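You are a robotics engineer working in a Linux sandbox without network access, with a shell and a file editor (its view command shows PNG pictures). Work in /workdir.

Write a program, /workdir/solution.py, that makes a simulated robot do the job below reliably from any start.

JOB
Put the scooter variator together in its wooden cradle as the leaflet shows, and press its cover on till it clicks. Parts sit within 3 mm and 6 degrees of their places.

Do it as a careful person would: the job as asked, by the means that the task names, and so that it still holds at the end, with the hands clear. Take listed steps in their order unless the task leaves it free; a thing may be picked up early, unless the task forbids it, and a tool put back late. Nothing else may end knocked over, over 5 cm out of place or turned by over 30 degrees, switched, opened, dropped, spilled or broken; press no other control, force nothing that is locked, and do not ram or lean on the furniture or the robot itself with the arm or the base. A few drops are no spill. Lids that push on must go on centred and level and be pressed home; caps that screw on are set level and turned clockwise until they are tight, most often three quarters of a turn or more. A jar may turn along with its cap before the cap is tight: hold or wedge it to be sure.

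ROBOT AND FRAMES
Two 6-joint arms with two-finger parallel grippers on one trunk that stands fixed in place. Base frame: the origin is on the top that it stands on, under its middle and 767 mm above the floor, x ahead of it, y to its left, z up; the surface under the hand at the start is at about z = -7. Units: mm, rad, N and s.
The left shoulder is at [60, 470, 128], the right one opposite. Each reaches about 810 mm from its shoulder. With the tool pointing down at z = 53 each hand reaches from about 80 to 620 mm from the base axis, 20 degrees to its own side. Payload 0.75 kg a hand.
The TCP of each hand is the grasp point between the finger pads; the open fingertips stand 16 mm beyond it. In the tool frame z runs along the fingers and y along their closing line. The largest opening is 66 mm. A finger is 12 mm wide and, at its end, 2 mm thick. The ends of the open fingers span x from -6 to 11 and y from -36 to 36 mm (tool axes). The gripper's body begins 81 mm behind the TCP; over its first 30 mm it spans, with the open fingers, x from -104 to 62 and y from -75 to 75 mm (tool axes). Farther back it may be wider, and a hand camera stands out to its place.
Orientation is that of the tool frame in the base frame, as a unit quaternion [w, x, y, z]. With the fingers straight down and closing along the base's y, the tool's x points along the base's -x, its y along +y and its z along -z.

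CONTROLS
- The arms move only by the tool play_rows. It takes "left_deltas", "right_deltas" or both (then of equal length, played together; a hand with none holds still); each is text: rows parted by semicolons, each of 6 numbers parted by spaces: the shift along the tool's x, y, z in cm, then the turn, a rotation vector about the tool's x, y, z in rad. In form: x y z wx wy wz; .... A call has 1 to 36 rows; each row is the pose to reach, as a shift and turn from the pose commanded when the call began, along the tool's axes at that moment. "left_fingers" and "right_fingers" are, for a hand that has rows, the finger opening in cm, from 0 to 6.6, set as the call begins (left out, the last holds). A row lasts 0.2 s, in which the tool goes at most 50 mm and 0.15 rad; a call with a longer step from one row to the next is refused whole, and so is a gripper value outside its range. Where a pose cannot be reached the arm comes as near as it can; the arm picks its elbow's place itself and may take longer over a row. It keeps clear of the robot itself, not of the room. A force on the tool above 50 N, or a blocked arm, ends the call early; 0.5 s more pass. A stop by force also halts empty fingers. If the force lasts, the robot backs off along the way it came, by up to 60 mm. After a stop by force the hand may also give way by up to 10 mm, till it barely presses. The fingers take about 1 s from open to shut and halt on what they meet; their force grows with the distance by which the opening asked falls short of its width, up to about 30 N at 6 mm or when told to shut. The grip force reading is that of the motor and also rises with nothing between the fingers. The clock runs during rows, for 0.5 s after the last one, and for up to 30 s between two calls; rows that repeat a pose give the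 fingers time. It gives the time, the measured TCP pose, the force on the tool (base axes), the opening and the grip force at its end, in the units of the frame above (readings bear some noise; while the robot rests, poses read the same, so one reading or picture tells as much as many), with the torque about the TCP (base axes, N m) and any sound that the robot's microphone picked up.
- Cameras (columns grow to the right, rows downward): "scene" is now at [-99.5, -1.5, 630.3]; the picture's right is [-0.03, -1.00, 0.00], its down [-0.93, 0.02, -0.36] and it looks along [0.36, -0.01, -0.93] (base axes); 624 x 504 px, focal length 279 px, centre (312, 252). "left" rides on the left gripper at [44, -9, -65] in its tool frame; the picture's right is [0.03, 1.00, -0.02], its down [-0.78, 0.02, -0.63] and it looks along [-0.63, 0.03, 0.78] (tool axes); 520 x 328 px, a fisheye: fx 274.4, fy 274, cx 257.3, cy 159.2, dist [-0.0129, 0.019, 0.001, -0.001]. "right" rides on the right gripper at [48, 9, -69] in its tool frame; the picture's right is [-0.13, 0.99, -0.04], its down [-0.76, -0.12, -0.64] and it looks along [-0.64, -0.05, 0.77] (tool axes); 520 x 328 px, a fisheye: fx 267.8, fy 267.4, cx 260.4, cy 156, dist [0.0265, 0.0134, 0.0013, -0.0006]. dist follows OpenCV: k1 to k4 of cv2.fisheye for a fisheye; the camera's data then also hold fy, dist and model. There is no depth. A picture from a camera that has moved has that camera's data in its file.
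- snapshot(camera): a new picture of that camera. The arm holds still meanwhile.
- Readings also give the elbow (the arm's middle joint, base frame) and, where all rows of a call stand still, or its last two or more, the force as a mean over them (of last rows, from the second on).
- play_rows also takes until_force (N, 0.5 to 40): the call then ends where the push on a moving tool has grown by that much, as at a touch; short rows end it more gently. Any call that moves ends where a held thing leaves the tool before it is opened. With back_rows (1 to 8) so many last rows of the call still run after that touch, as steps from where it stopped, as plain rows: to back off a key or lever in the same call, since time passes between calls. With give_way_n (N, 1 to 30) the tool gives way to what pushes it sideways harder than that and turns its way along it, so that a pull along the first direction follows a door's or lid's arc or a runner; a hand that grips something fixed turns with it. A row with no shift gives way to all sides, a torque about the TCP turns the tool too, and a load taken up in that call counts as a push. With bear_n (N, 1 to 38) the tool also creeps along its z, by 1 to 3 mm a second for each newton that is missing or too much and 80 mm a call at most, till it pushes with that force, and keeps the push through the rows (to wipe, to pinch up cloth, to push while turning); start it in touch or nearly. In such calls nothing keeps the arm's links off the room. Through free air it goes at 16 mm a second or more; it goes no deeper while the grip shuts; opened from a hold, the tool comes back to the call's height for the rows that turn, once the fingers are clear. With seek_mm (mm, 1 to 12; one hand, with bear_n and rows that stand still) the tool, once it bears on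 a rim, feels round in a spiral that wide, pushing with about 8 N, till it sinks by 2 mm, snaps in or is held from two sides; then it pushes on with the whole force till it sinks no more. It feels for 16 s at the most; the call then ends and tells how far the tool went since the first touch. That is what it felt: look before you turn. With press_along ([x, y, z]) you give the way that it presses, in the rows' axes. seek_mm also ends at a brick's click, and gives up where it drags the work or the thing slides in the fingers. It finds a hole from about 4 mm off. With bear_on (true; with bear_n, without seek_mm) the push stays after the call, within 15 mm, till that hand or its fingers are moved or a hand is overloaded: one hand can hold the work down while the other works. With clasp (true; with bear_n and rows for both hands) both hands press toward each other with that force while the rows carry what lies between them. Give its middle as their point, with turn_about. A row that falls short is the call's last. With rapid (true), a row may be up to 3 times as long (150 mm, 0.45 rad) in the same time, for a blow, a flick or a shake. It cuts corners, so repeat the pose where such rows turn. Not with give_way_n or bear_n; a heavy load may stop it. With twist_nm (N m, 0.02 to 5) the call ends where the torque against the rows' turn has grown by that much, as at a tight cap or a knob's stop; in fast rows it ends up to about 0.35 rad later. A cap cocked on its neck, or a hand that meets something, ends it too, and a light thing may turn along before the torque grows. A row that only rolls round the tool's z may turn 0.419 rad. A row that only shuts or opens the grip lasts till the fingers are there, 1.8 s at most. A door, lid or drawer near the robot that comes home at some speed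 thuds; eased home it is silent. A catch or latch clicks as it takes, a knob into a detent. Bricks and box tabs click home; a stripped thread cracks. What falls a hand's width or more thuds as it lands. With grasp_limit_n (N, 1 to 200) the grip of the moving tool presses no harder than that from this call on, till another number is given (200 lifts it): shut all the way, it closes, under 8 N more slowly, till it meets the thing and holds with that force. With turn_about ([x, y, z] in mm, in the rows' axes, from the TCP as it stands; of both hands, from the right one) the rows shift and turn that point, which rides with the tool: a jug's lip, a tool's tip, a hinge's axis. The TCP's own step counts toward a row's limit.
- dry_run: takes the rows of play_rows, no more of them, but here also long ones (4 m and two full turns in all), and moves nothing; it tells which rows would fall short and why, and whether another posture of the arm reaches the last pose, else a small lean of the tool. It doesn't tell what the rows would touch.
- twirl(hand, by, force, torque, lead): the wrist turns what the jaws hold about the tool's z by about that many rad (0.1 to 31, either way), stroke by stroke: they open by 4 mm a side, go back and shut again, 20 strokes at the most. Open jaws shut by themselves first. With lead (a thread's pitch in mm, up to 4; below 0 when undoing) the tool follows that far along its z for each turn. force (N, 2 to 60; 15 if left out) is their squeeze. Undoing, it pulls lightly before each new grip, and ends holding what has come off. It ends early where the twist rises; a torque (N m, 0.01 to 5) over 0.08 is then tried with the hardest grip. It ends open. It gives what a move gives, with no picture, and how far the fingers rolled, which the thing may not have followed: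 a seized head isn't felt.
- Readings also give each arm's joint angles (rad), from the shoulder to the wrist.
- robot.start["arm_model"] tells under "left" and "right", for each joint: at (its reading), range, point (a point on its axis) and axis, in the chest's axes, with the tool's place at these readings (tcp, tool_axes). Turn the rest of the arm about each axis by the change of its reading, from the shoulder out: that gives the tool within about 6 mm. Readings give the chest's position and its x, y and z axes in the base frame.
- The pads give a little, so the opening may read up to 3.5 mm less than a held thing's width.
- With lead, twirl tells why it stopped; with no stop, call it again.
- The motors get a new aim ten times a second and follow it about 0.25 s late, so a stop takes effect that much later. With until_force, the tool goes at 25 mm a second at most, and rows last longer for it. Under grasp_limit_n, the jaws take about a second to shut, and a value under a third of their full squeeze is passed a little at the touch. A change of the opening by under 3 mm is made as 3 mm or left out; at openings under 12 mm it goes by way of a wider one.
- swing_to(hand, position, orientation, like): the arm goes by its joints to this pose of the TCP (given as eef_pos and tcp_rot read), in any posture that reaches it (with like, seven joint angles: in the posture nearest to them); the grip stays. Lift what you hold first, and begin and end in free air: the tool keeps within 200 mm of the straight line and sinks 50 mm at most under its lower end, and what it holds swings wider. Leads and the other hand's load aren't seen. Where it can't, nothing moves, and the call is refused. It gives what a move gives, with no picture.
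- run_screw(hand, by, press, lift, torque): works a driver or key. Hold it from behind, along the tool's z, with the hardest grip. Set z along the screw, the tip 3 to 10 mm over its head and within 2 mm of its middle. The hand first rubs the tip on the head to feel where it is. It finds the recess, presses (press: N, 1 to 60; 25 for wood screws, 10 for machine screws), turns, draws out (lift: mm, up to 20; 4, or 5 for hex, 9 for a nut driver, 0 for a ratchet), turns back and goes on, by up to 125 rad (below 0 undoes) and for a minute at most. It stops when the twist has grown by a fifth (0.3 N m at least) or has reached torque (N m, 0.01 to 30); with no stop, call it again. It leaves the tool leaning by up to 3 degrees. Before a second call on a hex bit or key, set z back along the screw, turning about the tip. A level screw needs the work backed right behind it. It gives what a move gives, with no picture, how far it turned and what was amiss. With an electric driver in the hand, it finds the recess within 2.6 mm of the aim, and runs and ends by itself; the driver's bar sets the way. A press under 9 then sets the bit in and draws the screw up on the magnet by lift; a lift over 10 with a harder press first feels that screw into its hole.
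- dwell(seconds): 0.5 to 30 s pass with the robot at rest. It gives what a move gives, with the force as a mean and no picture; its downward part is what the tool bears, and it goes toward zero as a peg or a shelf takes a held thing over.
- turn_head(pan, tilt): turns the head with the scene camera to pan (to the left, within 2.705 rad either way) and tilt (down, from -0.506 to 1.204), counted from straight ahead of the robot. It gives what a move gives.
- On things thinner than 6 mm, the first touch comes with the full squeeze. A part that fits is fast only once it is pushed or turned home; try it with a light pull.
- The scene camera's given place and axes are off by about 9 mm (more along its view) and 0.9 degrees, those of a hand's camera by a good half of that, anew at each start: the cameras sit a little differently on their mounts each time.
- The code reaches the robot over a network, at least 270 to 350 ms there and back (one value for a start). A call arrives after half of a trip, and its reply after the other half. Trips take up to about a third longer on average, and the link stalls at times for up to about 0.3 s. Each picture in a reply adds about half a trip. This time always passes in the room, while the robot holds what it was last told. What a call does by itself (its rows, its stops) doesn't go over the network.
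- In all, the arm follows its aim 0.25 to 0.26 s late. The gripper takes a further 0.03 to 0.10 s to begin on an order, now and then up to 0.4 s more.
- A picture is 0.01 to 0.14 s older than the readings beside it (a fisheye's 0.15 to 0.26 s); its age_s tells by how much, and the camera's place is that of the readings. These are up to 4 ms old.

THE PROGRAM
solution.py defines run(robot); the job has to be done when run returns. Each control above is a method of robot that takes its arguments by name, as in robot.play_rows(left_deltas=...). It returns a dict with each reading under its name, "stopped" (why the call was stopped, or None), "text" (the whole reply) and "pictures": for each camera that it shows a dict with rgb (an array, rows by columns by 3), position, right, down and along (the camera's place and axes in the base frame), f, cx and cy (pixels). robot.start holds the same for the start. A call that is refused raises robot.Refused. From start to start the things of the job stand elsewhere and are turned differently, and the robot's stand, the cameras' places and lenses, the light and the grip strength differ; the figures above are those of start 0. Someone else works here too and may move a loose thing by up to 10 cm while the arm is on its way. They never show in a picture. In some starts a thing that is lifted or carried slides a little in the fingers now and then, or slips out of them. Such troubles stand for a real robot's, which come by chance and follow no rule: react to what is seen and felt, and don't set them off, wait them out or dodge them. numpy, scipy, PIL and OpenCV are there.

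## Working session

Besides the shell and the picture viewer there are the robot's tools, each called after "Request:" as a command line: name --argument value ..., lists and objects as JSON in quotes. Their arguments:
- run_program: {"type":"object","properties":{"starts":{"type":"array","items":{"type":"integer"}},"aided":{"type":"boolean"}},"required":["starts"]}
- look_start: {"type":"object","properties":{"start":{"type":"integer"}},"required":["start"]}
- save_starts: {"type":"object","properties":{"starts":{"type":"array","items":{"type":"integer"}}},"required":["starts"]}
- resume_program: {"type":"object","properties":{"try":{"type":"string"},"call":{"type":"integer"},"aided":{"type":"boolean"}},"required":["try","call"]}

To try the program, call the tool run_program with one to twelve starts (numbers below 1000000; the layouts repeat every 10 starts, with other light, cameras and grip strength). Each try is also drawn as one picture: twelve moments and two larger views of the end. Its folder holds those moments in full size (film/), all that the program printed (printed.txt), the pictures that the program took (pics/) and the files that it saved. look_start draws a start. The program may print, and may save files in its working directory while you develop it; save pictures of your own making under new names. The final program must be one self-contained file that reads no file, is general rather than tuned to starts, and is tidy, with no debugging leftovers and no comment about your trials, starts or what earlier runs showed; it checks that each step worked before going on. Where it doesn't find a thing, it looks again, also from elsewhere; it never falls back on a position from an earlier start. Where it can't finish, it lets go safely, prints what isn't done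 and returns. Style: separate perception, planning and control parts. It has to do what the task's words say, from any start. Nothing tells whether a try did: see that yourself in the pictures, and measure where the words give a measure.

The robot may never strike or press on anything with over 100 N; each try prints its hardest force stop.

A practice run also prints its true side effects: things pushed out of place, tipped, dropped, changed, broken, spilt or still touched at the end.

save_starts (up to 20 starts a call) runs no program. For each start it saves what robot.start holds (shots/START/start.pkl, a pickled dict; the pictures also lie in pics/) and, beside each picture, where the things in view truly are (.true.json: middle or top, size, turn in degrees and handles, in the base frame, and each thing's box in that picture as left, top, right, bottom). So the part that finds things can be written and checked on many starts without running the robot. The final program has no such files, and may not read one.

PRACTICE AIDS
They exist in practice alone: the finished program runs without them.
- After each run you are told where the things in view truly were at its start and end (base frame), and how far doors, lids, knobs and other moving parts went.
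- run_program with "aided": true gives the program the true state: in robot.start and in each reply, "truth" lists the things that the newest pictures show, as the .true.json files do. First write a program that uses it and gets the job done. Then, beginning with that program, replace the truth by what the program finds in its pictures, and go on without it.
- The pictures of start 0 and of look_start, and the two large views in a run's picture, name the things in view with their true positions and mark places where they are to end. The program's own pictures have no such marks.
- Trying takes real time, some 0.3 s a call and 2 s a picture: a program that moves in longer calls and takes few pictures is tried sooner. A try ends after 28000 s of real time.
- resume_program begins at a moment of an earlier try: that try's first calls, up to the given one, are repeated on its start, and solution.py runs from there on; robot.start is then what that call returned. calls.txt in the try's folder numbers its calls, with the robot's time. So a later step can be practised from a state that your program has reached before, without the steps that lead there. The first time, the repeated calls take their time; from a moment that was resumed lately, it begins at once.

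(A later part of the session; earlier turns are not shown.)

```bash
cd /workdir && ls && wc -l src/* && cat dev/build.sh
```

```text
dev
pics
runs
shots
solution.py
src
start0
view
    33 src/00_head.py
   105 src/10_geometry.py
   360 src/15_shapes.py
   137 src/20_views.py
   104 src/25_fit.py
   110 src/28_bench.py
   167 src/30_calibration.py
   150 src/35_find.py
   136 src/40_assembly.py
   140 src/50_plan.py
   124 src/55_transfer.py
   164 src/60_arm.py
   377 src/70_job.py
  2107 total
#!/bin/bash
# build.sh [main file] : dev build with hooks
cd /workdir; cat src/*.py "$@" dev/hooks.py > solution.py
```

```bash
cd /workdir && cat src/70_job.py
```

```text
# ======================================================================================
# Control: the job
# ======================================================================================

class Job:
    def __init__(self, robot):
        self.robot, self.bench, self.move = robot, None, None
        self.arms = {hand: Arm(robot, hand) for hand in HANDS}
        self.arm, self.surveys, self.setbacks, self.failed = self.arms["left"], 0, 0, []

    def planner(self, part):
        rigs = sorted((arm.rig for arm in self.arms.values()), key=lambda rig: rig is not self.arm.rig)
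        return Planner(part, rigs, self.bench, self.failed)

    @property
    def clicked(self):
        return any(arm.heard_click for arm in self.arms.values())

    # ---- getting about

    def travel(self, goal, opening=None):
        arm = self.arm
        route = plan_route(arm.rig, self.bench, arm.pose, goal, max(arm.opening, opening or 0), arm.load)
        if route is None:
            raise Setback(f"the {arm.hand} hand found no free way")
        arm.follow(route, opening)

    def park(self):
        self.travel(parking_pose(self.arm.rig), WIDE)

    def use(self, hand):
        if hand != self.arm.hand:
            self.park()
            self.arm = self.arms[hand]

    # ---- looking

    def look_from(self, poses):
        views = []
        for pose in poses:
            with suppress(Setback):
                self.travel(pose, WIDE)
                views.append(self.arm.look())
        return views

    def look_at(self, point, nearest=135):
        """Three views of a point; the hand that is at work takes them unless it is too far off."""
        if length(point - self.arm.chain.shoulder) > 620:
            self.use(min(HANDS, key=lambda hand: length(point - self.arms[hand].chain.shoulder)))
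        nearest += 10 * (self.setbacks % 3)
        views = self.look_from(plan_looks(self.arm.rig, self.bench, self.arm.pose, point, nearest))
        if len(views) < 2:
            raise Setback(f"the {self.arm.hand} hand found no place to look from")
        return views

    def survey(self):
        views = []
        for hand in reversed(HANDS):
            self.use(hand)
            views += self.look_from(plan_survey(self.arm.rig, self.bench, self.surveys))
        self.surveys += 1
        return views

    def sight_board(self):
        """Finds the board roughly with the head camera; if need be with the hands aside and the head turned."""
        picture = self.robot.start["pictures"]["scene"]
        for pan, tilt in ((0.0, 1.2), (0.0, 0.9), (0.4, 1.1), (-0.4, 1.1), (0.0, 1.05)):
            if board := find_board([View(picture)], 5.0):
                return board
            for arm in self.arms.values():
                arm.follow(straight(arm.pose, parking_pose(arm.rig), 30))
            self.robot.turn_head(pan=pan, tilt=tilt)
            picture = self.robot.snapshot(camera="scene")["pictures"]["scene"]
        raise Unfinished("the parts board was not found")

    def prepare(self):
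        """Calibrates the arms and finds the board, the pulley and the parts."""
        for arm in self.arms.values():
            arm.anchor()
        bench = self.bench = Bench(self.sight_board(), [arm.chain.shoulder for arm in self.arms.values()])
        views = []
        while bench.pulley is None:
            try:
                views += self.survey()
                calibrate(views, bench)
                bench.board = measure_board(bench, views)
                bench.pulley = find_pulley(bench, views)
            except Setback as setback:
                if self.note(setback) > 2:
                    raise Unfinished(setback) from None
        take_stock(bench, views)
        LOG('prepared',len(bench.loose),'scale %.3f'%bench.pulley.scale)

    def search(self, shape):
        """Looks the whole bench over again, and then closely at what may be a missing part."""
        views = self.survey()
        self.bench.move_board(measure_board(self.bench, views))
        for suspect in [part for part in take_stock(self.bench, views) if part.shape is shape][:3]:
            if self.bench.missing(shape) > 0:
                with suppress(Setback):
                    self.examine(suspect)
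        self.review(shape)

    def look_round(self, shape, spot):
        """Looks for a missing part near the spot where it was lost."""
        bench, views = self.bench, self.look_at(spot, 190)
        take_stock(bench, views, spot)
        if shape.count == bench.missing(shape) == 1 and (stray := find_stray(bench, shape, views, spot)):
            bench.admit(stray)

    def review(self, shape):
        """Checks the pulley, and the parts of one shape in it."""
        views = self.look_at(self.bench.pulley.position)
        if not (shape is COVER and track_cover(self.bench, views)):
            track_pulley(self.bench, views)
        check_seats(self.bench, shape, views)
        LOG('  review',len(self.bench.fitted),TRUTH(shape.name));SHOW('review',views[-1],self.bench.pulley,*self.bench.fitted[::-1])

    def examine(self, guess):
        """Takes a close look at a loose part, to learn on which face it lies."""
        bench = self.bench
        views = self.look_at(guess.position)
        bench.forget(guess)
        ground = np.r_[guess.position[:2], bench.level(guess.position)]
        part = locate(guess.shape, guess.scale, ground, views, bench.others(guess))
        LOG('  examined',bench.board.to_own(part.position),part.pose[2,:3],'%.2f'%part.match);SHOW('examined',views[-1],part)
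        bench.admit(part)
        if part not in bench.loose:
            bench.phantoms.append(guess.position)
            raise Setback(f"the {part.shape.name} is not where it was expected")
        return part

    # ---- handling parts

    def grip(self, move):
        """Takes a last look from above, and shuts the fingers on the part."""
        self.use(move.rig.hand)
        arm, bench, self.move = self.arm, self.bench, move
        self.travel(shift(z=HOVER) @ move.grasp, move.opening)
        views, near = [arm.look()], bench.others(move.part)
        part = sweep([move.part], views, level_offsets(5, 1), 1.0, near)[0]
        part = fit(part, views, (2, 2, 0.3, 0, 0, 0.1), blockers=near)
        LOG('  hover',untwist(inverse(move.part.pose)@part.pose)*K6,'%.2f'%part.match);SHOW('hover',views[0],part)
        bench.forget(move.part)
        if part.match < min(SURE, 0.8 * move.part.match):
            raise Setback(f"the {part.shape.name} is no longer where it was")
        grasp = part.pose @ inverse(move.part.pose) @ move.grasp
        self.move = replace(move, part=part, grasp=grasp)
        arm.follow(straight(arm.pose, shift(z=18) @ grasp, 7))
        arm.creep(Fingers.tips, tips_of(grasp), 3.5)
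        arm.set_fingers(0)
        LOG('  grip %.1f'%(arm.opening-move.width),untwist(inverse(grasp)@arm.pose)*K6)
        if not -move.leeway < arm.opening - move.width < 1.5:
            bench.phantoms += [part.position] * (arm.opening < 3)
            raise Setback(f"the fingers missed the {part.shape.name}")
        hold = inverse(grasp) @ part.pose
        hold[[0, 2], 3] = apply(inverse(arm.pose), part.position)[[0, 2]]
        arm.load = part.at(hold)

    def pick_up(self, move):
        """Grips a part; if the rails pinch it, a light and steady pull draws it out."""
        if not self.bench.wedges(move.part):
            return self.grip(move)
        self.use(move.rig.hand)
        self.travel(shift(z=HOVER - 9) @ move.grasp, move.opening)
        self.arm.rise(9, 3)
        unladen = self.arm.upward_force
        self.grip(move)
        if not self.arm.draw(unladen):
            self.arm.creep(self.arm.load.position, move.part.position)
            self.let_go()
            raise Setback("a roller is stuck between the rails")

    def carry(self, goal, height):
        self.arm.rise(20)
        self.travel(shift(z=height) @ goal @ inverse(self.arm.load.pose))

    def let_go(self):
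        arm = self.arm
        arm.load = None
        if arm.opening < WIDE - 4:
            arm.set_fingers(arm.opening + 4)
        if (height := self.bench.pulley.position[2] + 45 - tips_of(arm.pose)[2]) > 5:
            arm.rise(min(height, 35))

    def lay_down(self, goal):
        """Sets the held part down until it touches."""
        self.carry(goal, 20)
        arm = self.arm
        arm.creep(arm.load.position, goal[:3, 3] - 1.5 * Z, 3.5)
        self.bench.loose.insert(0, arm.load.at(goal))
        SHOW('laid',arm.look(),arm.load.at(arm.pose@arm.load.pose))
        self.let_go()

    def put_back(self):
        """Sets the held part down where it was taken; one out of the pulley goes to a free spot."""
        arm, part, grasp = self.arm, self.move.part, self.move.grasp
        if self.bench.on_pulley(part):
            grasp = max((shift(*spot - part.foot) @ grasp for spot in self.bench.free_spots(part)),
                        key=arm.rig.room, default=grasp)
        self.lay_down(grasp @ arm.load.pose)

    def line_up(self, seat):
        """Looks at the held part and the pulley under it, and squares the part with its seat."""
        arm, bench = self.arm, self.bench
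        view = arm.look()
        held = sight_load(arm.load, view)
        pulley = sweep([bench.pulley], [view], level_offsets(6, 1), 1.0, [held, *bench.fitted])[0]
        pulley = fit(pulley, [view], (1, 1, 0.1, 0, 0, 0.01), blockers=[held, *bench.fitted])
        LOG('  held',(held.position-apply(arm.pose,arm.load.position))@arm.pose[:3,:3],untwist(inverse(arm.pose)@held.pose@inverse(arm.load.pose))[3:]/DEG,'%.2f'%held.match,'pulley',(pulley.position-bench.pulley.position)[:2],'%.2f'%(untwist(inverse(bench.pulley.pose)@pulley.pose)[5]/DEG),'%.2f'%pulley.match);SHOW('held',view,held,pulley,*bench.fitted)
        if held.match < FOUND:
            raise Setback(f"the {held.shape.name} has shifted in the fingers")
        if held.shape.count > 1:        # the large parts hide the pulley
            if pulley.match < FOUND:
                raise Setback("the pulley is no longer where it was")
            seat = pulley.pose @ inverse(bench.pulley.pose) @ seat
        arm.load = held.at(inverse(arm.pose) @ held.pose)
        final = seat @ inverse(arm.load.pose)
        if arm.rig.room(final) < 0.03 or clearance(bench, final, Fingers(arm.opening + 2)) < -1.5:
            raise Setback(f"the {held.shape.name} has turned too far in the fingers")
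        arm.follow(straight(arm.pose, shift(z=HOVER - 7) @ final, 5))
        return seat

    def lower(self, goal):
        """Lowers the held part into its seat; where it catches, it is lifted and tried a little aside."""
        arm = self.arm
        for aside in 0.7 * np.array([0 * X, -X, X, Y, -Y]):
            seat = self.line_up(goal)
            left = arm.creep(arm.load.position, apply(seat, aside))
            LOG('  down left %.1f'%left,REL(self.bench.pulley,arm.load.at(arm.pose@arm.load.pose)));SHOW('down',arm.look(),arm.load.at(arm.pose@arm.load.pose),self.bench.pulley,*self.bench.fitted)
            if left < 3:
                return
            arm.rise(max(5, HOVER - left))
        raise Setback(f"the {arm.load.shape.name} doesn't go into its seat")

    def hook(self, goal):
        """Lowers the cover aslant and draws its low side up to the pulley's rim, which centres it."""
        arm, middle = self.arm, goal[:3, 3] + 8.5 * Z
        outward, low_side, _ = arm.axes
        self.line_up(shift(*middle + 1.5 * low_side) @ turn(outward, -6 * DEG) @ pose_of(goal[:3, :3]))
        left = arm.creep(arm.load.position, middle + 1.5 * low_side)
        arm.sidle(arm.load.position, middle - 1.2 * low_side)
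        LOG('  down left %.1f'%left,REL(self.bench.pulley,arm.load.at(arm.pose@arm.load.pose)));SHOW('down',arm.look(),arm.load.at(arm.pose@arm.load.pose),self.bench.pulley,*self.bench.fitted)

    def insert(self, move):
        self.pick_up(move)
        self.carry(move.goal, HOVER)
        (self.hook if move.part.shape is COVER else self.lower)(move.goal)
        self.bench.fitted.append(move.part.at(move.goal))
        self.let_go()
        self.review(move.part.shape)

    # ---- the steps

    def advance(self, shape):
        """Brings a loose part into its seat, or a step nearer to that."""
        bench = self.bench
        parts = [part for part in bench.loose if part.shape is shape]
        if not parts:
            return self.search(shape)
        part = min(parts, key=lambda part: (not bench.on_pulley(part), bench.wedges(part)))
        if (part.match < SURE or shape is SLIDE) and not bench.on_pulley(part):
            part = self.examine(part)
        planner = self.planner(part)
        if move := planner.fitting(part):
            LOG('insert',shape.name,bench.board.to_own(part.position),DESCRIBE(move))
            if move.rig is not self.arm.rig or not bench.fitted:
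                seat = inverse(bench.pulley.pose) @ move.goal
                self.use(move.rig.hand)
                track_pulley(bench, self.look_at(bench.pulley.position))
                move.goal = bench.pulley.pose @ seat
            self.insert(move)
        elif move := planner.turning(part) or shape.count > 1 and planner.snatching(part):
            LOG('turn',shape.name,bench.board.to_own(part.position),DESCRIBE(move),bench.board.to_own(move.goal[:3,3]),move.goal[2,:3])
            self.pick_up(move)
            self.lay_down(move.goal)
            if bench.on_pulley(part):
                self.review(shape)
        else:
            bench.forget(part)
            self.failed.clear()
            raise Setback(f"no hand can take hold of a {shape.name}")

    def press_cover(self, shape):
        """Takes the seated cover by its neck and pushes it straight down till it clicks."""
        if self.bench.free_seats(shape):
            return self.advance(shape)
        cover = self.bench.fitted[-1]
        if not (move := self.planner(cover).holding()):
            raise Setback("no hand can press the cover")
        self.grip(move)
        self.bench.fitted.append(cover)
        self.arm.load = None
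        self.arm.press()
        self.let_go()
        self.review(shape)
        if not self.clicked:
            raise Setback("the cover has not clicked")

    def recover(self, shape):
        """Puts back what the hand holds, and looks afresh at the pulley and the place of the setback."""
        spot = tips_of(self.arm.pose)
        if self.arm.load:
            self.put_back()
        else:
            self.let_go()
        try:
            self.review(shape)
        except Setback:
            self.search(shape)
        if self.bench.missing(shape) > 0:
            spot[2] = self.bench.level(spot)
            with suppress(Setback):
                self.look_round(shape, spot)
            LOG('  looked round; missing',self.bench.missing(shape))

    def note(self, setback):
        LOG('SETBACK',setback)
        self.setbacks += 1
        return self.setbacks

    def persist(self, step, shape, done):
        """Repeats a step until it is done, recovering from setbacks."""
        trouble = None
        for _ in range(10 + 5 * shape.count):
            earlier = self.move
            try:
                if trouble:
                    self.recover(shape)
                trouble = None
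                CHECKPOINT(self)
                if done():
                    return
                step(shape)
            except Setback as setback:
                trouble = setback
                self.note(setback)
                self.failed += [self.move] * (self.move is not earlier)
        raise Unfinished(trouble or f"a {shape.name} was not found or would not stay in its seat")

    def assemble(self):
        if self.bench is None: #DEV
         self.prepare()
        for shape in ORDER:
            self.persist(self.advance, shape, lambda: not self.bench.free_seats(shape))
        self.persist(self.press_cover, COVER, lambda: self.clicked and not self.bench.free_seats(COVER))

    def withdraw(self):
        """Sets down what is held and takes the hand clear."""
        with suppress(Setback):
            if self.arm.load:
                self.put_back()
        with suppress(Setback):
            if self.arm.load:
                self.arm.creep(Fingers.tips, np.r_[tips_of(self.arm.pose)[:2], self.bench.table], 5)
        with suppress(Setback):
            if self.move:
                self.let_go()
        with suppress(Setback):
            if self.bench:
                self.park()

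    def left_to_do(self):
        counts = {shape: len(self.bench.free_seats(shape)) if self.move else shape.count for shape in ORDER}
        steps = [f"fit {count} x {shape.name}" for shape, count in counts.items() if count]
        return ", ".join(steps + ["press the cover on"] * (not self.clicked))


def run(robot):
    job = RESUME(robot)
    try:
        job.assemble()
        print("The variator is together, and its cover has clicked.")
    except (Unfinished, robot.Refused) as reason:
        print(f"Stopped, as {reason}. Not done: {job.left_to_do()}.")
    finally:
        job.withdraw()
```

```bash
cd /workdir && cat src/00_head.py src/10_geometry.py src/15_shapes.py
```

```text
"""Assembles a scooter variator: six rollers, the ramp plate, three slide pieces and the cover.

The arms first survey the bench, and the survey pictures calibrate their joints and cameras.
Every part is then found by fitting its edge model to hand-camera pictures: where it lies,
how it sits in the fingers, and how it has come to rest in the pulley.

Units are mm, rad and N. Poses are 4 x 4 matrices, in the base frame unless named otherwise.
"""
import itertools
from contextlib import suppress
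from dataclasses import dataclass, replace
from functools import cache, cached_property

import cv2
import numpy as np
from scipy import ndimage
from scipy.optimize import least_squares
from scipy.spatial import ConvexHull
from scipy.spatial.transform import Rotation

HANDS = ("left", "right")
DEG = np.pi / 180
X, Y, Z = np.eye(3)


class Setback(Exception):
    """An attempt went wrong; it may be made again after a fresh look."""


class Unfinished(Exception):
    """A step of the job can't be completed."""


# ======================================================================================
# Geometry
# ======================================================================================

def pose_of(rotation=np.eye(3), position=(0, 0, 0)):
    pose = np.eye(4)
    pose[:3, :3], pose[:3, 3] = rotation, position
    return pose


def shift(x=0.0, y=0.0, z=0.0):
    return pose_of(position=(x, y, z))


def turn(axis, angle):
    return pose_of(cv2.Rodrigues(np.asarray(axis, float) * angle)[0])


def twist(step):
    """The pose made of a shift step[:3] and a rotation vector step[3:6]."""
    return shift(*step[:3]) @ turn(step[3:6], 1.0)


def untwist(pose):
    return np.r_[pose[:3, 3], Rotation.from_matrix(pose[:3, :3]).as_rotvec()]


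def inverse(pose):
    return pose_of(pose[:3, :3].T, -pose[:3, :3].T @ pose[:3, 3])


def apply(pose, points):
    return np.asarray(points, float) @ pose[:3, :3].T + pose[:3, 3]


def length(vectors):
    return np.linalg.norm(vectors, axis=-1)


def unit(vectors):
    return vectors / (length(vectors)[..., None] + 1e-12)


def wrap(angle, period=2 * np.pi):
    return (angle + period / 2) % period - period / 2


def heading(vector):
    return np.arctan2(vector[1], vector[0])


def angle_between(a, b):
    return np.arccos(np.clip(unit(a) @ unit(b), -1, 1))


def grid(*axes):
    """All combinations of the given values, one to a row."""
    return np.stack(np.meshgrid(*axes, indexing="ij"), -1).reshape(-1, len(axes)).astype(float)


class Chain:
    """Kinematics of one arm: waist, shoulder, elbow and a spherical wrist."""

    def __init__(self, start, hand):
        model = start["arm_model"][hand]
        self.used = [k for k, axis in enumerate(model["axis"]) if any(axis)]
        to_zero, points, axes = np.eye(4), [], []
        for k in self.used:
            point, axis = np.array(model["point"][k]), unit(np.array(model["axis"][k]))
            points.append(apply(to_zero, point))
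            axes.append(to_zero[:3, :3] @ axis)
            to_zero = to_zero @ shift(*point) @ turn(axis, -model["at"][k]) @ shift(*-point)
        self.signs = np.sign(np.sum(axes, axis=1))
        self.low, self.high = np.sort(np.array(model["range"])[self.used].T * self.signs, axis=0)
        chest = np.round(start["chest position"])
        self.shoulder = chest + points[1]
        self.upper = (points[2] - points[1]) * (1, 0, 1)
        self.fore = length(points[4] - points[2])
        self.hand = length(apply(to_zero, model["tcp"]) - points[4])
        axes = Rotation.from_matrix(np.transpose(model["tool_axes"])).as_matrix()
        self.start_pose = pose_of(axes, chest + model["tcp"])

    def forward(self, joints):
        a = joints
        elbow = shift(*self.shoulder) @ turn(Z, a[0]) @ turn(Y, a[1]) @ shift(*self.upper)
        wrist = elbow @ turn(Y, a[2]) @ shift(z=self.fore)
        return wrist @ turn(Z, a[3]) @ turn(Y, a[4]) @ turn(Z, a[5]) @ shift(z=self.hand)

    def solve(self, pose):
        """Joint angles for a tool pose, elbow up; a pose too far away stretches the arm."""
        wrist = pose[:3, 3] - self.hand * pose[:3, 2] - self.shoulder
        upper, crook = length(self.upper), np.arctan2(self.upper[0], self.upper[2])
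        cosine = (wrist @ wrist - upper ** 2 - self.fore ** 2) / (2 * upper * self.fore)
        bend = np.arccos(np.clip(cosine, -1, 1))
        inner = np.arctan2(self.fore * np.sin(bend), upper + self.fore * np.cos(bend))
        waist, lift = heading(wrist), np.arctan2(length(wrist[:2]), wrist[2]) - inner - crook
        m = (turn(Z, waist) @ turn(Y, lift + bend + crook))[:3, :3].T @ pose[:3, :3]
        return np.array([waist, lift, bend + crook, np.arctan2(m[1, 2], m[0, 2]),
                         np.arccos(np.clip(m[2, 2], -1, 1)), np.arctan2(m[2, 1], -m[2, 0])])

    def room(self, joints):
        """The angle left to the nearest joint limit or singular posture."""
        return min(*(joints - self.low), *(self.high - joints), joints[2] - 0.4, joints[4] - 0.2)


# ======================================================================================
# Models of the parts and the hand
#
# Edges are arrays with a point and its tangent in each row. Bulk is a list of rough blocks
# for the hands to keep off. The sizes are nominal: one scale factor, measured on the
# pulley, applies to all parts.
# ======================================================================================

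SKIN = 0.2      # solids are this much smaller than their edges, so as not to hide them


def lines(*corners, spacing=0.8):
    """Edge samples along a chain of straight lines."""
    rows = []
    for a, b in itertools.pairwise(np.array(corners, float)):
        count = max(1, round(length(b - a) / spacing))
        rows += [np.r_[a + (b - a) * (k + 1) / (count + 1), unit(b - a)] for k in range(count)]
    return np.array(rows)


def ring(radius, z, count, start=0.0, end=2 * np.pi):
    """Edge samples along an arc about the z axis."""
    angles = start + (np.arange(count) + 0.5) / count * (end - start)
    cos, sin, flat = np.cos(angles), np.sin(angles), np.zeros(count)
    return np.c_[radius * cos, radius * sin, flat + z, -sin, cos, flat]


def flanks(eye, radius, bottom, top):
    """The two outlines of a cylinder about the z axis, as seen from eye."""
    spread = np.arccos(min(1.0, radius / (length(eye[:2]) + 1e-9)))
    edge = lines((radius, 0, bottom), (radius, 0, top))
    return np.vstack([turned(edge, turn(Z, heading(eye) + side * spread)) for side in (1, -1)])


def turned(edges, pose):
    return apply(pose, edges.reshape(-1, 3)).reshape(-1, 6)


def around(edges, count):
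    return np.vstack([turned(edges, turn(Z, 2 * np.pi * k / count)) for k in range(count)])


def mirrored(*edges):
    return np.vstack([*edges, np.vstack(edges) * (1, -1, 1, 1, -1, 1)])


def sector(points, count):
    """Radius, then x and |y| within the nearest of count equal sectors, then z."""
    radius = np.hypot(points[..., 0], points[..., 1])
    angle = wrap(np.arctan2(points[..., 1], points[..., 0]), 2 * np.pi / count)
    return radius, radius * np.cos(angle), np.abs(radius * np.sin(angle)), points[..., 2]


def within(values, low, high):
    return (values > low + SKIN) & (values < high - SKIN)


def block(half_x, half_y, bottom, top, pose=np.eye(4), rounding=0.0, bore=-np.inf):
    half = np.array([half_x, half_y, (top - bottom) / 2])
    return inverse(pose @ shift(z=(bottom + top) / 2)), half, rounding, bore


def drum(radius, bottom, top, pose=np.eye(4), bore=-np.inf):
    return block(0, 0, bottom, top, pose, radius, bore)


def spun(period, step, *poses):
    """The given poses, each turned about z in steps (degrees)."""
    return [turn(Z, angle * DEG) @ pose for pose in poses for angle in np.arange(0, period, step)]


def leanings(most, step):
    """Turns that lean the z axis every way, about a step apart (degrees)."""
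    return [pose for lean in np.arange(0, most + 1, step)
            for pose in spun(360, 360 / max(1, round(360 * np.sin(lean * DEG) / step)), turn(Y, lean * DEG))]


class Shape:
    """What has only bulk; the parts add their edges and tell which points they hide."""

    def __init__(self, *bulk):
        self.bulk = bulk or getattr(self, "bulk", ())

    def outlines(self, eye):
        return np.zeros((0, 6))

    def contains(self, points):
        return np.zeros(points.shape[:-1], bool)

    def uprightness(self, pose):
        return pose[2, 2]


class Board(Shape):
    """Origin in the middle of the top, x toward the leaflet."""
    half_x, half_y, thickness = 109.5, 267.0, 10.0
    grooves, groove_half = np.array([(-0.85, 162, 0), (-57.8, 162, 0)]), 68.0      # each between two rails
    bulk = [block(half_x, half_y, -thickness, 0),
            *[block(2.2, 68, 0, 3, shift(*groove + x * X)) for groove in grooves for x in (-9, 9)]]

    @cached_property
    def edges(self):
        x, y = self.half_x, self.half_y
        return mirrored(lines((-x, 0, 0), (-x, y, 0), (x, y, 0), (x, 0, 0), spacing=5))


class Pulley(Shape):
    """Origin on the top of the hub, x toward one of the three guide ribs."""
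    name = "pulley"
    bore, hub, rim_inner, rim_outer, rim_top = 9.67, 15.8, 45.16, 47.73, 2.13
    wedge_top, channel = -6.8, 8.7
    rib_inner, rib_outer, rib_half, rib_top, rib_ridge = 36.6, 45.2, 1.85, 9.6, 0.9
    cradle_inner, cradle_outer, cradle_top = 51.28, 61.0, -17.26
    height = 30.7
    count, girth, rests = 1, cradle_outer, spun(120, 6, shift(z=height))
    bulk = [drum(cradle_outer, -height, cradle_top), drum(cradle_inner, cradle_top, -10),
            drum(rim_inner, -20, wedge_top), drum(hub, -20, 0),
            drum(rim_outer + 0.5, cradle_top, rim_top, bore=rim_inner),
            *[block(4.5, 1.8, 0, 10.2, pose=turn(Z, k * 120 * DEG) @ shift(41)) for k in range(3)]]

    @cached_property
    def edges(self):
        wedge = turned(mirrored(lines((18, self.channel, self.wedge_top),
                                      (42, self.channel, self.wedge_top), spacing=2)), turn(Z, 30 * DEG))
        rib = mirrored(lines((self.rib_inner, self.rib_half, -6), (self.rib_inner, self.rib_half, 7.5)),
                       lines((self.rib_outer, self.rib_half, 3), (self.rib_outer, self.rib_half, 7.5)),
                       lines((37.5, self.rib_ridge, self.rib_top), (44, self.rib_ridge, self.rib_top)))
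        return np.vstack([ring(self.bore, 0, 48), ring(self.hub, 0, 60), around(wedge, 6), around(rib, 3),
                          ring(self.rim_inner, self.rim_top, 96), ring(self.rim_outer, self.rim_top, 96),
                          ring(self.cradle_inner, self.cradle_top, 96)])

    def outlines(self, eye):
        return flanks(eye, self.hub, -6, 0)

    def contains(self, points):
        r, x, y, z = sector(points, 3)
        across = sector(apply(turn(Z, 30 * DEG), points), 6)[2]
        return (within(r, self.bore, self.hub) & (z < -SKIN)
                | within(r, self.rim_inner, self.rim_outer) & (z < self.rim_top - SKIN)
                | within(x, self.rib_inner, self.rib_outer) & (y < self.rib_half - SKIN) & (z < 8.5)
                | (r < self.rim_inner) & (across > self.channel) & (z < self.wedge_top - SKIN)
                | within(r, self.rim_inner, self.cradle_outer) & (z < self.cradle_top - SKIN))


class Roller(Shape):
    """Origin in the middle, y along the axis."""
    name = "roller"
    radius, half, bevel, core = 8.65, 6.8, 0.55, 6.2
    to_axis = turn(X, -90 * DEG)
    count, girth, rests = 6, 7.5, spun(180, 15, shift(z=radius)) + [shift(z=half) @ to_axis]
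    bulk = [drum(radius, -half, half, to_axis)]
    seats, play = spun(360, 60, turn(Z, 30 * DEG) @ shift(24.7, 0, -9)), (2.0, 4.5)
    twins = spun(360, 180, *[turn(Y, angle * DEG) for angle in range(0, 360, 12)])
    tumbles = [pose @ turn(X, -90 * DEG) for pose in leanings(90, 22.5)]
    grips = [(Y, 2 * half, -2.5), *[(turn(Y, angle * DEG)[:3, 0], 17.3, 3.0) for angle in range(0, 180, 36)]]
    shallow_grip = (Y, 2 * half, -4.5)

    def uprightness(self, pose):
        return -abs(pose[2, 1])

    def tint(self, colours):
        return colours[..., :2].min(-1) - colours[..., 2]

    @cached_property
    def edges(self):
        face = np.vstack([ring(self.radius - self.bevel / 2, self.half - self.bevel / 2, 48),
                          ring(self.core, self.half, 24)])
        return mirrored(turned(face, self.to_axis))

    def outlines(self, eye):
        return turned(flanks(apply(inverse(self.to_axis), eye), self.radius, -5.5, 5.5), self.to_axis)

    def contains(self, points):
        radial = np.hypot(points[..., 0], points[..., 2]) - self.radius
        axial = np.abs(points[..., 1]) - self.half
        return (radial < -SKIN) & (axial < -SKIN) & (radial + axial < -self.bevel - SKIN)


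class Plate(Shape):
    """Origin in the middle of the underside, x toward one of the three notches."""
    name = "ramp plate"
    radius, thickness, notch_floor, notch_half = 44.3, 2.0, 33.0, 5.66
    bore, hub, hub_shoulder, hub_face, height, fillet = 6.16, 13.1, 10.2, 12.3, 11.5, 16.2
    count, girth, rests = 1, radius, spun(120, 6, shift(z=10), shift())
    bulk = [drum(radius, 0, thickness), drum(hub, 0, height)]
    seats, play, twins = [shift()], (1.0, 2.5), spun(360, 120, shift())
    pinch, grips = 7.4, [(pose[:3, 0], 26.2, 1.4) for pose in spun(180, 15, shift())]

    @cached_property
    def edges(self):
        gap, top = np.arcsin(self.notch_half / self.radius), self.thickness
        notch = mirrored(lines((self.notch_floor, 0, top), (self.notch_floor, self.notch_half, top),
                               (self.radius - 0.5, self.notch_half, top), spacing=0.6))
        rim = [ring(self.radius, z, 36, gap, 120 * DEG - gap) for z in (0, top)]
        return np.vstack([around(np.vstack([notch, *rim]), 3), ring(self.bore, self.height, 36),
                          ring(self.hub_face, self.height, 30), ring(self.fillet, top, 30)])

    def outlines(self, eye):
        return flanks(eye, self.hub, 5, self.hub_shoulder)

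    def contains(self, points):
        r, x, y, z = sector(points, 3)
        notch = (x > self.notch_floor - SKIN) & (y < self.notch_half + SKIN)
        return ((r < self.radius - SKIN) & within(z, 0, self.thickness) & ~notch
                | (r < self.hub - SKIN) & within(z, 0, self.height))


class Slide(Shape):
    """A U-shaped head on a narrower stem. Origin in the middle, z to the head, x out of the slot."""
    name = "slide piece"
    half_x, half_y, half_z = 6.2, 7.35, 7.24
    shoulder, stem_back, stem_half, slot_floor, slot_half, bevel = -1.5, -4.3, 5.55, -1.06, 1.94, 1.0
    count, girth = 3, 7.5
    rests = spun(360, 15, shift(z=half_z), shift(z=half_z) @ turn(Y, np.pi),
                  shift(z=half_x) @ turn(Y, np.pi / 2), shift(z=half_x) @ turn(Y, -np.pi / 2),
                  shift(z=half_y) @ turn(X, np.pi / 2), shift(z=half_y) @ turn(X, -np.pi / 2))
    bulk = [block(half_x, half_y, -half_z, half_z)]
    seats, play, twins = spun(360, 120, shift(37.3, 0, 3.4)), (1.5, 4.5), [shift()]
    tumbles = [lean @ spin for lean in leanings(180, 30) for spin in spun(360, 30, shift())]
    pinch, grips = 2.9, [(Y, 2 * half_y, 1.4), (X, 2 * half_x, 1.4), (Z, 2 * half_z, 1.4)]

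    def tint(self, colours):
        return colours.min(-1)

    @cached_property
    def edges(self):
        x, y, z, slot = self.half_x, self.half_y, self.half_z, self.slot_half
        neck, back, stem, bevel = self.shoulder, self.stem_back, self.stem_half, self.bevel
        posts = [(-x, y, neck, z), (x, y, neck, z), (x, slot, 1 - z, z),
                 (back, stem, 1 - z, neck), (x, stem, 1 - z, neck)]
        return mirrored(
            lines((-x, 0, z), (-x, y, z), (x, y, z), (x, slot, z),
                  (self.slot_floor, slot, z), (self.slot_floor, 0, z)),
            lines((-x, 0, neck), (-x, y, neck), (x, y, neck), (x, stem, neck),
                  (back, stem, neck), (back, 0, neck)),
            lines((back + bevel, 0, -z), (back + bevel, stem - bevel, -z), (x, stem - bevel, -z),
                  (x, slot, -z), (self.slot_floor, slot, -z), (self.slot_floor, 0, -z)),
            *[lines((a, b, low), (a, b, high)) for a, b, low, high in posts])

    def contains(self, points):
        x, y, z = points[..., 0], np.abs(points[..., 1]), points[..., 2]
        head = (x > SKIN - self.half_x) & (y < self.half_y - SKIN) & (z > self.shoulder + SKIN)
        stem = (x > self.stem_back + self.bevel) & (y < self.stem_half - self.bevel)
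        slot = (x > self.slot_floor - SKIN) & (y < self.slot_half + SKIN)
        return (head | stem) & ~slot & (x < self.half_x - SKIN) & within(z, -self.half_z, self.half_z)


class Cover(Shape):
    """Origin in the middle of the skirt's lower edge."""
    name = "cover"
    neck_inner, neck, height, roof, roof_radius = 16.75, 18.0, 28.7, 19.25, 45.56
    wall, wall_top, skirt, skirt_top, radius = 46.7, 18.0, 49.2, 8.9, 49.5
    count, girth, rests = 1, 48.0, [shift()]
    bulk = [drum(radius, 0, roof), drum(neck, 0, height)]
    seats, play, twins = [shift(z=-4.6)], (2.6, 3.0), spun(360, 15, shift())
    pinch, grips = 23.2, [(pose[:3, 0], 36.0, 1.4) for pose in spun(180, 15, shift())]

    @cached_property
    def edges(self):
        return np.vstack([ring(self.neck_inner, self.height, 60), ring(self.neck, self.roof, 40),
                          ring(self.roof_radius, self.roof, 90), ring(self.skirt, self.skirt_top, 60),
                          ring(self.wall, self.wall_top, 60), ring(self.radius, 0, 90)])

    def outlines(self, eye):
        return flanks(eye, self.neck, self.roof + 1, self.height - 1)

    def contains(self, points):
        r, z = np.hypot(points[..., 0], points[..., 1]), points[..., 2]
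        return ((r < self.neck - SKIN) & within(z, 0, self.height)
                | (r < self.wall - SKIN) & within(z, 0, self.roof)
                | (r < self.skirt - SKIN) & within(z, 0, self.skirt_top))


class Fingers(Shape):
    """Two wedges that meet at their tips, in the tool frame."""
    tips = np.array([3.3, 0.25, 16.0])

    def __init__(self, opening):
        super().__init__()
        self.half = opening / 2

    def section(self, depth):
        """The corners of the finger on the +y side, this far behind its tip."""
        bulge = np.interp(depth, (0, 55, 62, 70, 80), (0, 0, 4, 5, 1))
        back, front = -2 - 0.39 * depth, 8.5 + 0.27 * depth + bulge
        inner, outer = self.half + 0.11 * depth, self.half + min(1.8 + 0.47 * depth, 31)
        return np.array([(x, y, self.tips[2] - depth) for x, y in
                         ((back, inner), (front, inner), (front, outer), (back, outer))])

    @cached_property
    def edges(self):
        outline = np.vstack([lines((-19.72, 5.05, -34.57), (-1.62, 0, 15.43), spacing=2),
                             lines((-0.5, 0, 15.43), (7, 0, 15.43), spacing=0.5),
                             lines((8.42, 2.24, 14.43), (13.0, 12.41, -8.57), spacing=1)])
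        return mirrored(outline + (0, self.half, 0, 0, 0, 0)) + (0, self.tips[1], 0, 0, 0, 0)

    @cached_property
    def surface(self):
        """Points all over the hand: fingers, finger rail, the two cameras and the wrist."""
        rims = [lines(*self.section(depth), self.section(depth)[0], spacing=3 + depth / 4)[:, :3]
                for depth in (0, 5, 10, 16, 24, 36, 50, 70)]
        corners = [self.section(depth) for depth in (0, 3, 6, 10, 15, 20, 28, 36, 46, 58, 70)]
        blocks = [grid((-25, 0, 25), (50, 75), (-66, -95)), grid((38, 64), (0, 24), (-60, -92)),
                  grid((-107, -85, -60), (0, 24), (-92,)), grid((-117,), (0, 24), (-120,)),
                  grid((-80, -40, 0, 40), (0, 40), (-140,)), grid((-45, 0, 45), (0, 45), (-180, -230))]
        side = np.vstack([*rims, *corners, *blocks])
        return np.vstack([side, side * (1, -1, 1)])


BOARD, PULLEY, ROLLER, PLATE, SLIDE, COVER = Board(), Pulley(), Roller(), Plate(), Slide(), Cover()
ORDER = ROLLER, PLATE, SLIDE, COVER         # the leaflet's order of assembly
STAND = Shape(drum(38, -10, 0))             # the wooden disc under the ramp plate


@dataclass(eq=False)
class Thing:
    """A shape at a pose; match tells how well its edges were borne out, from 0 to 1."""
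    shape: object
    pose: np.ndarray
    scale: float = 1.0
    match: float = 0.0
    evidence: float = 0.0

    @property
    def position(self):
        return self.pose[:3, 3]

    @property
    def points(self):
        return self.to_base(self.shape.edges[:, :3])

    @property
    def foot(self):
        """The point under the middle, level with the lowest edge."""
        return np.r_[self.position[:2], self.points[:, 2].min()]

    def at(self, pose):
        return Thing(self.shape, pose, self.scale)

    def to_base(self, points):
        return apply(self.pose, np.asarray(points, float) * self.scale)

    def to_own(self, points):
        return apply(inverse(self.pose), points) / self.scale

    def contains(self, points):
        return self.shape.contains(self.to_own(points))

    def distance(self, points):
        """How far points are from the thing's bulk; below zero inside it."""
        own, nearest = self.to_own(points), np.inf
        for to_block, half, rounding, bore in self.shape.bulk:
            over = np.abs(apply(to_block, own)) - half
            beside = length(np.maximum(over[..., :2], 0)) + np.minimum(over[..., :2].max(-1), 0) - rounding
            beside = np.maximum(beside, bore - length(over[..., :2]))
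            outside = np.hypot(np.maximum(beside, 0), np.maximum(over[..., 2], 0))
            nearest = np.minimum(nearest, outside + np.minimum(np.maximum(beside, over[..., 2]), 0))
        return nearest * self.scale
```

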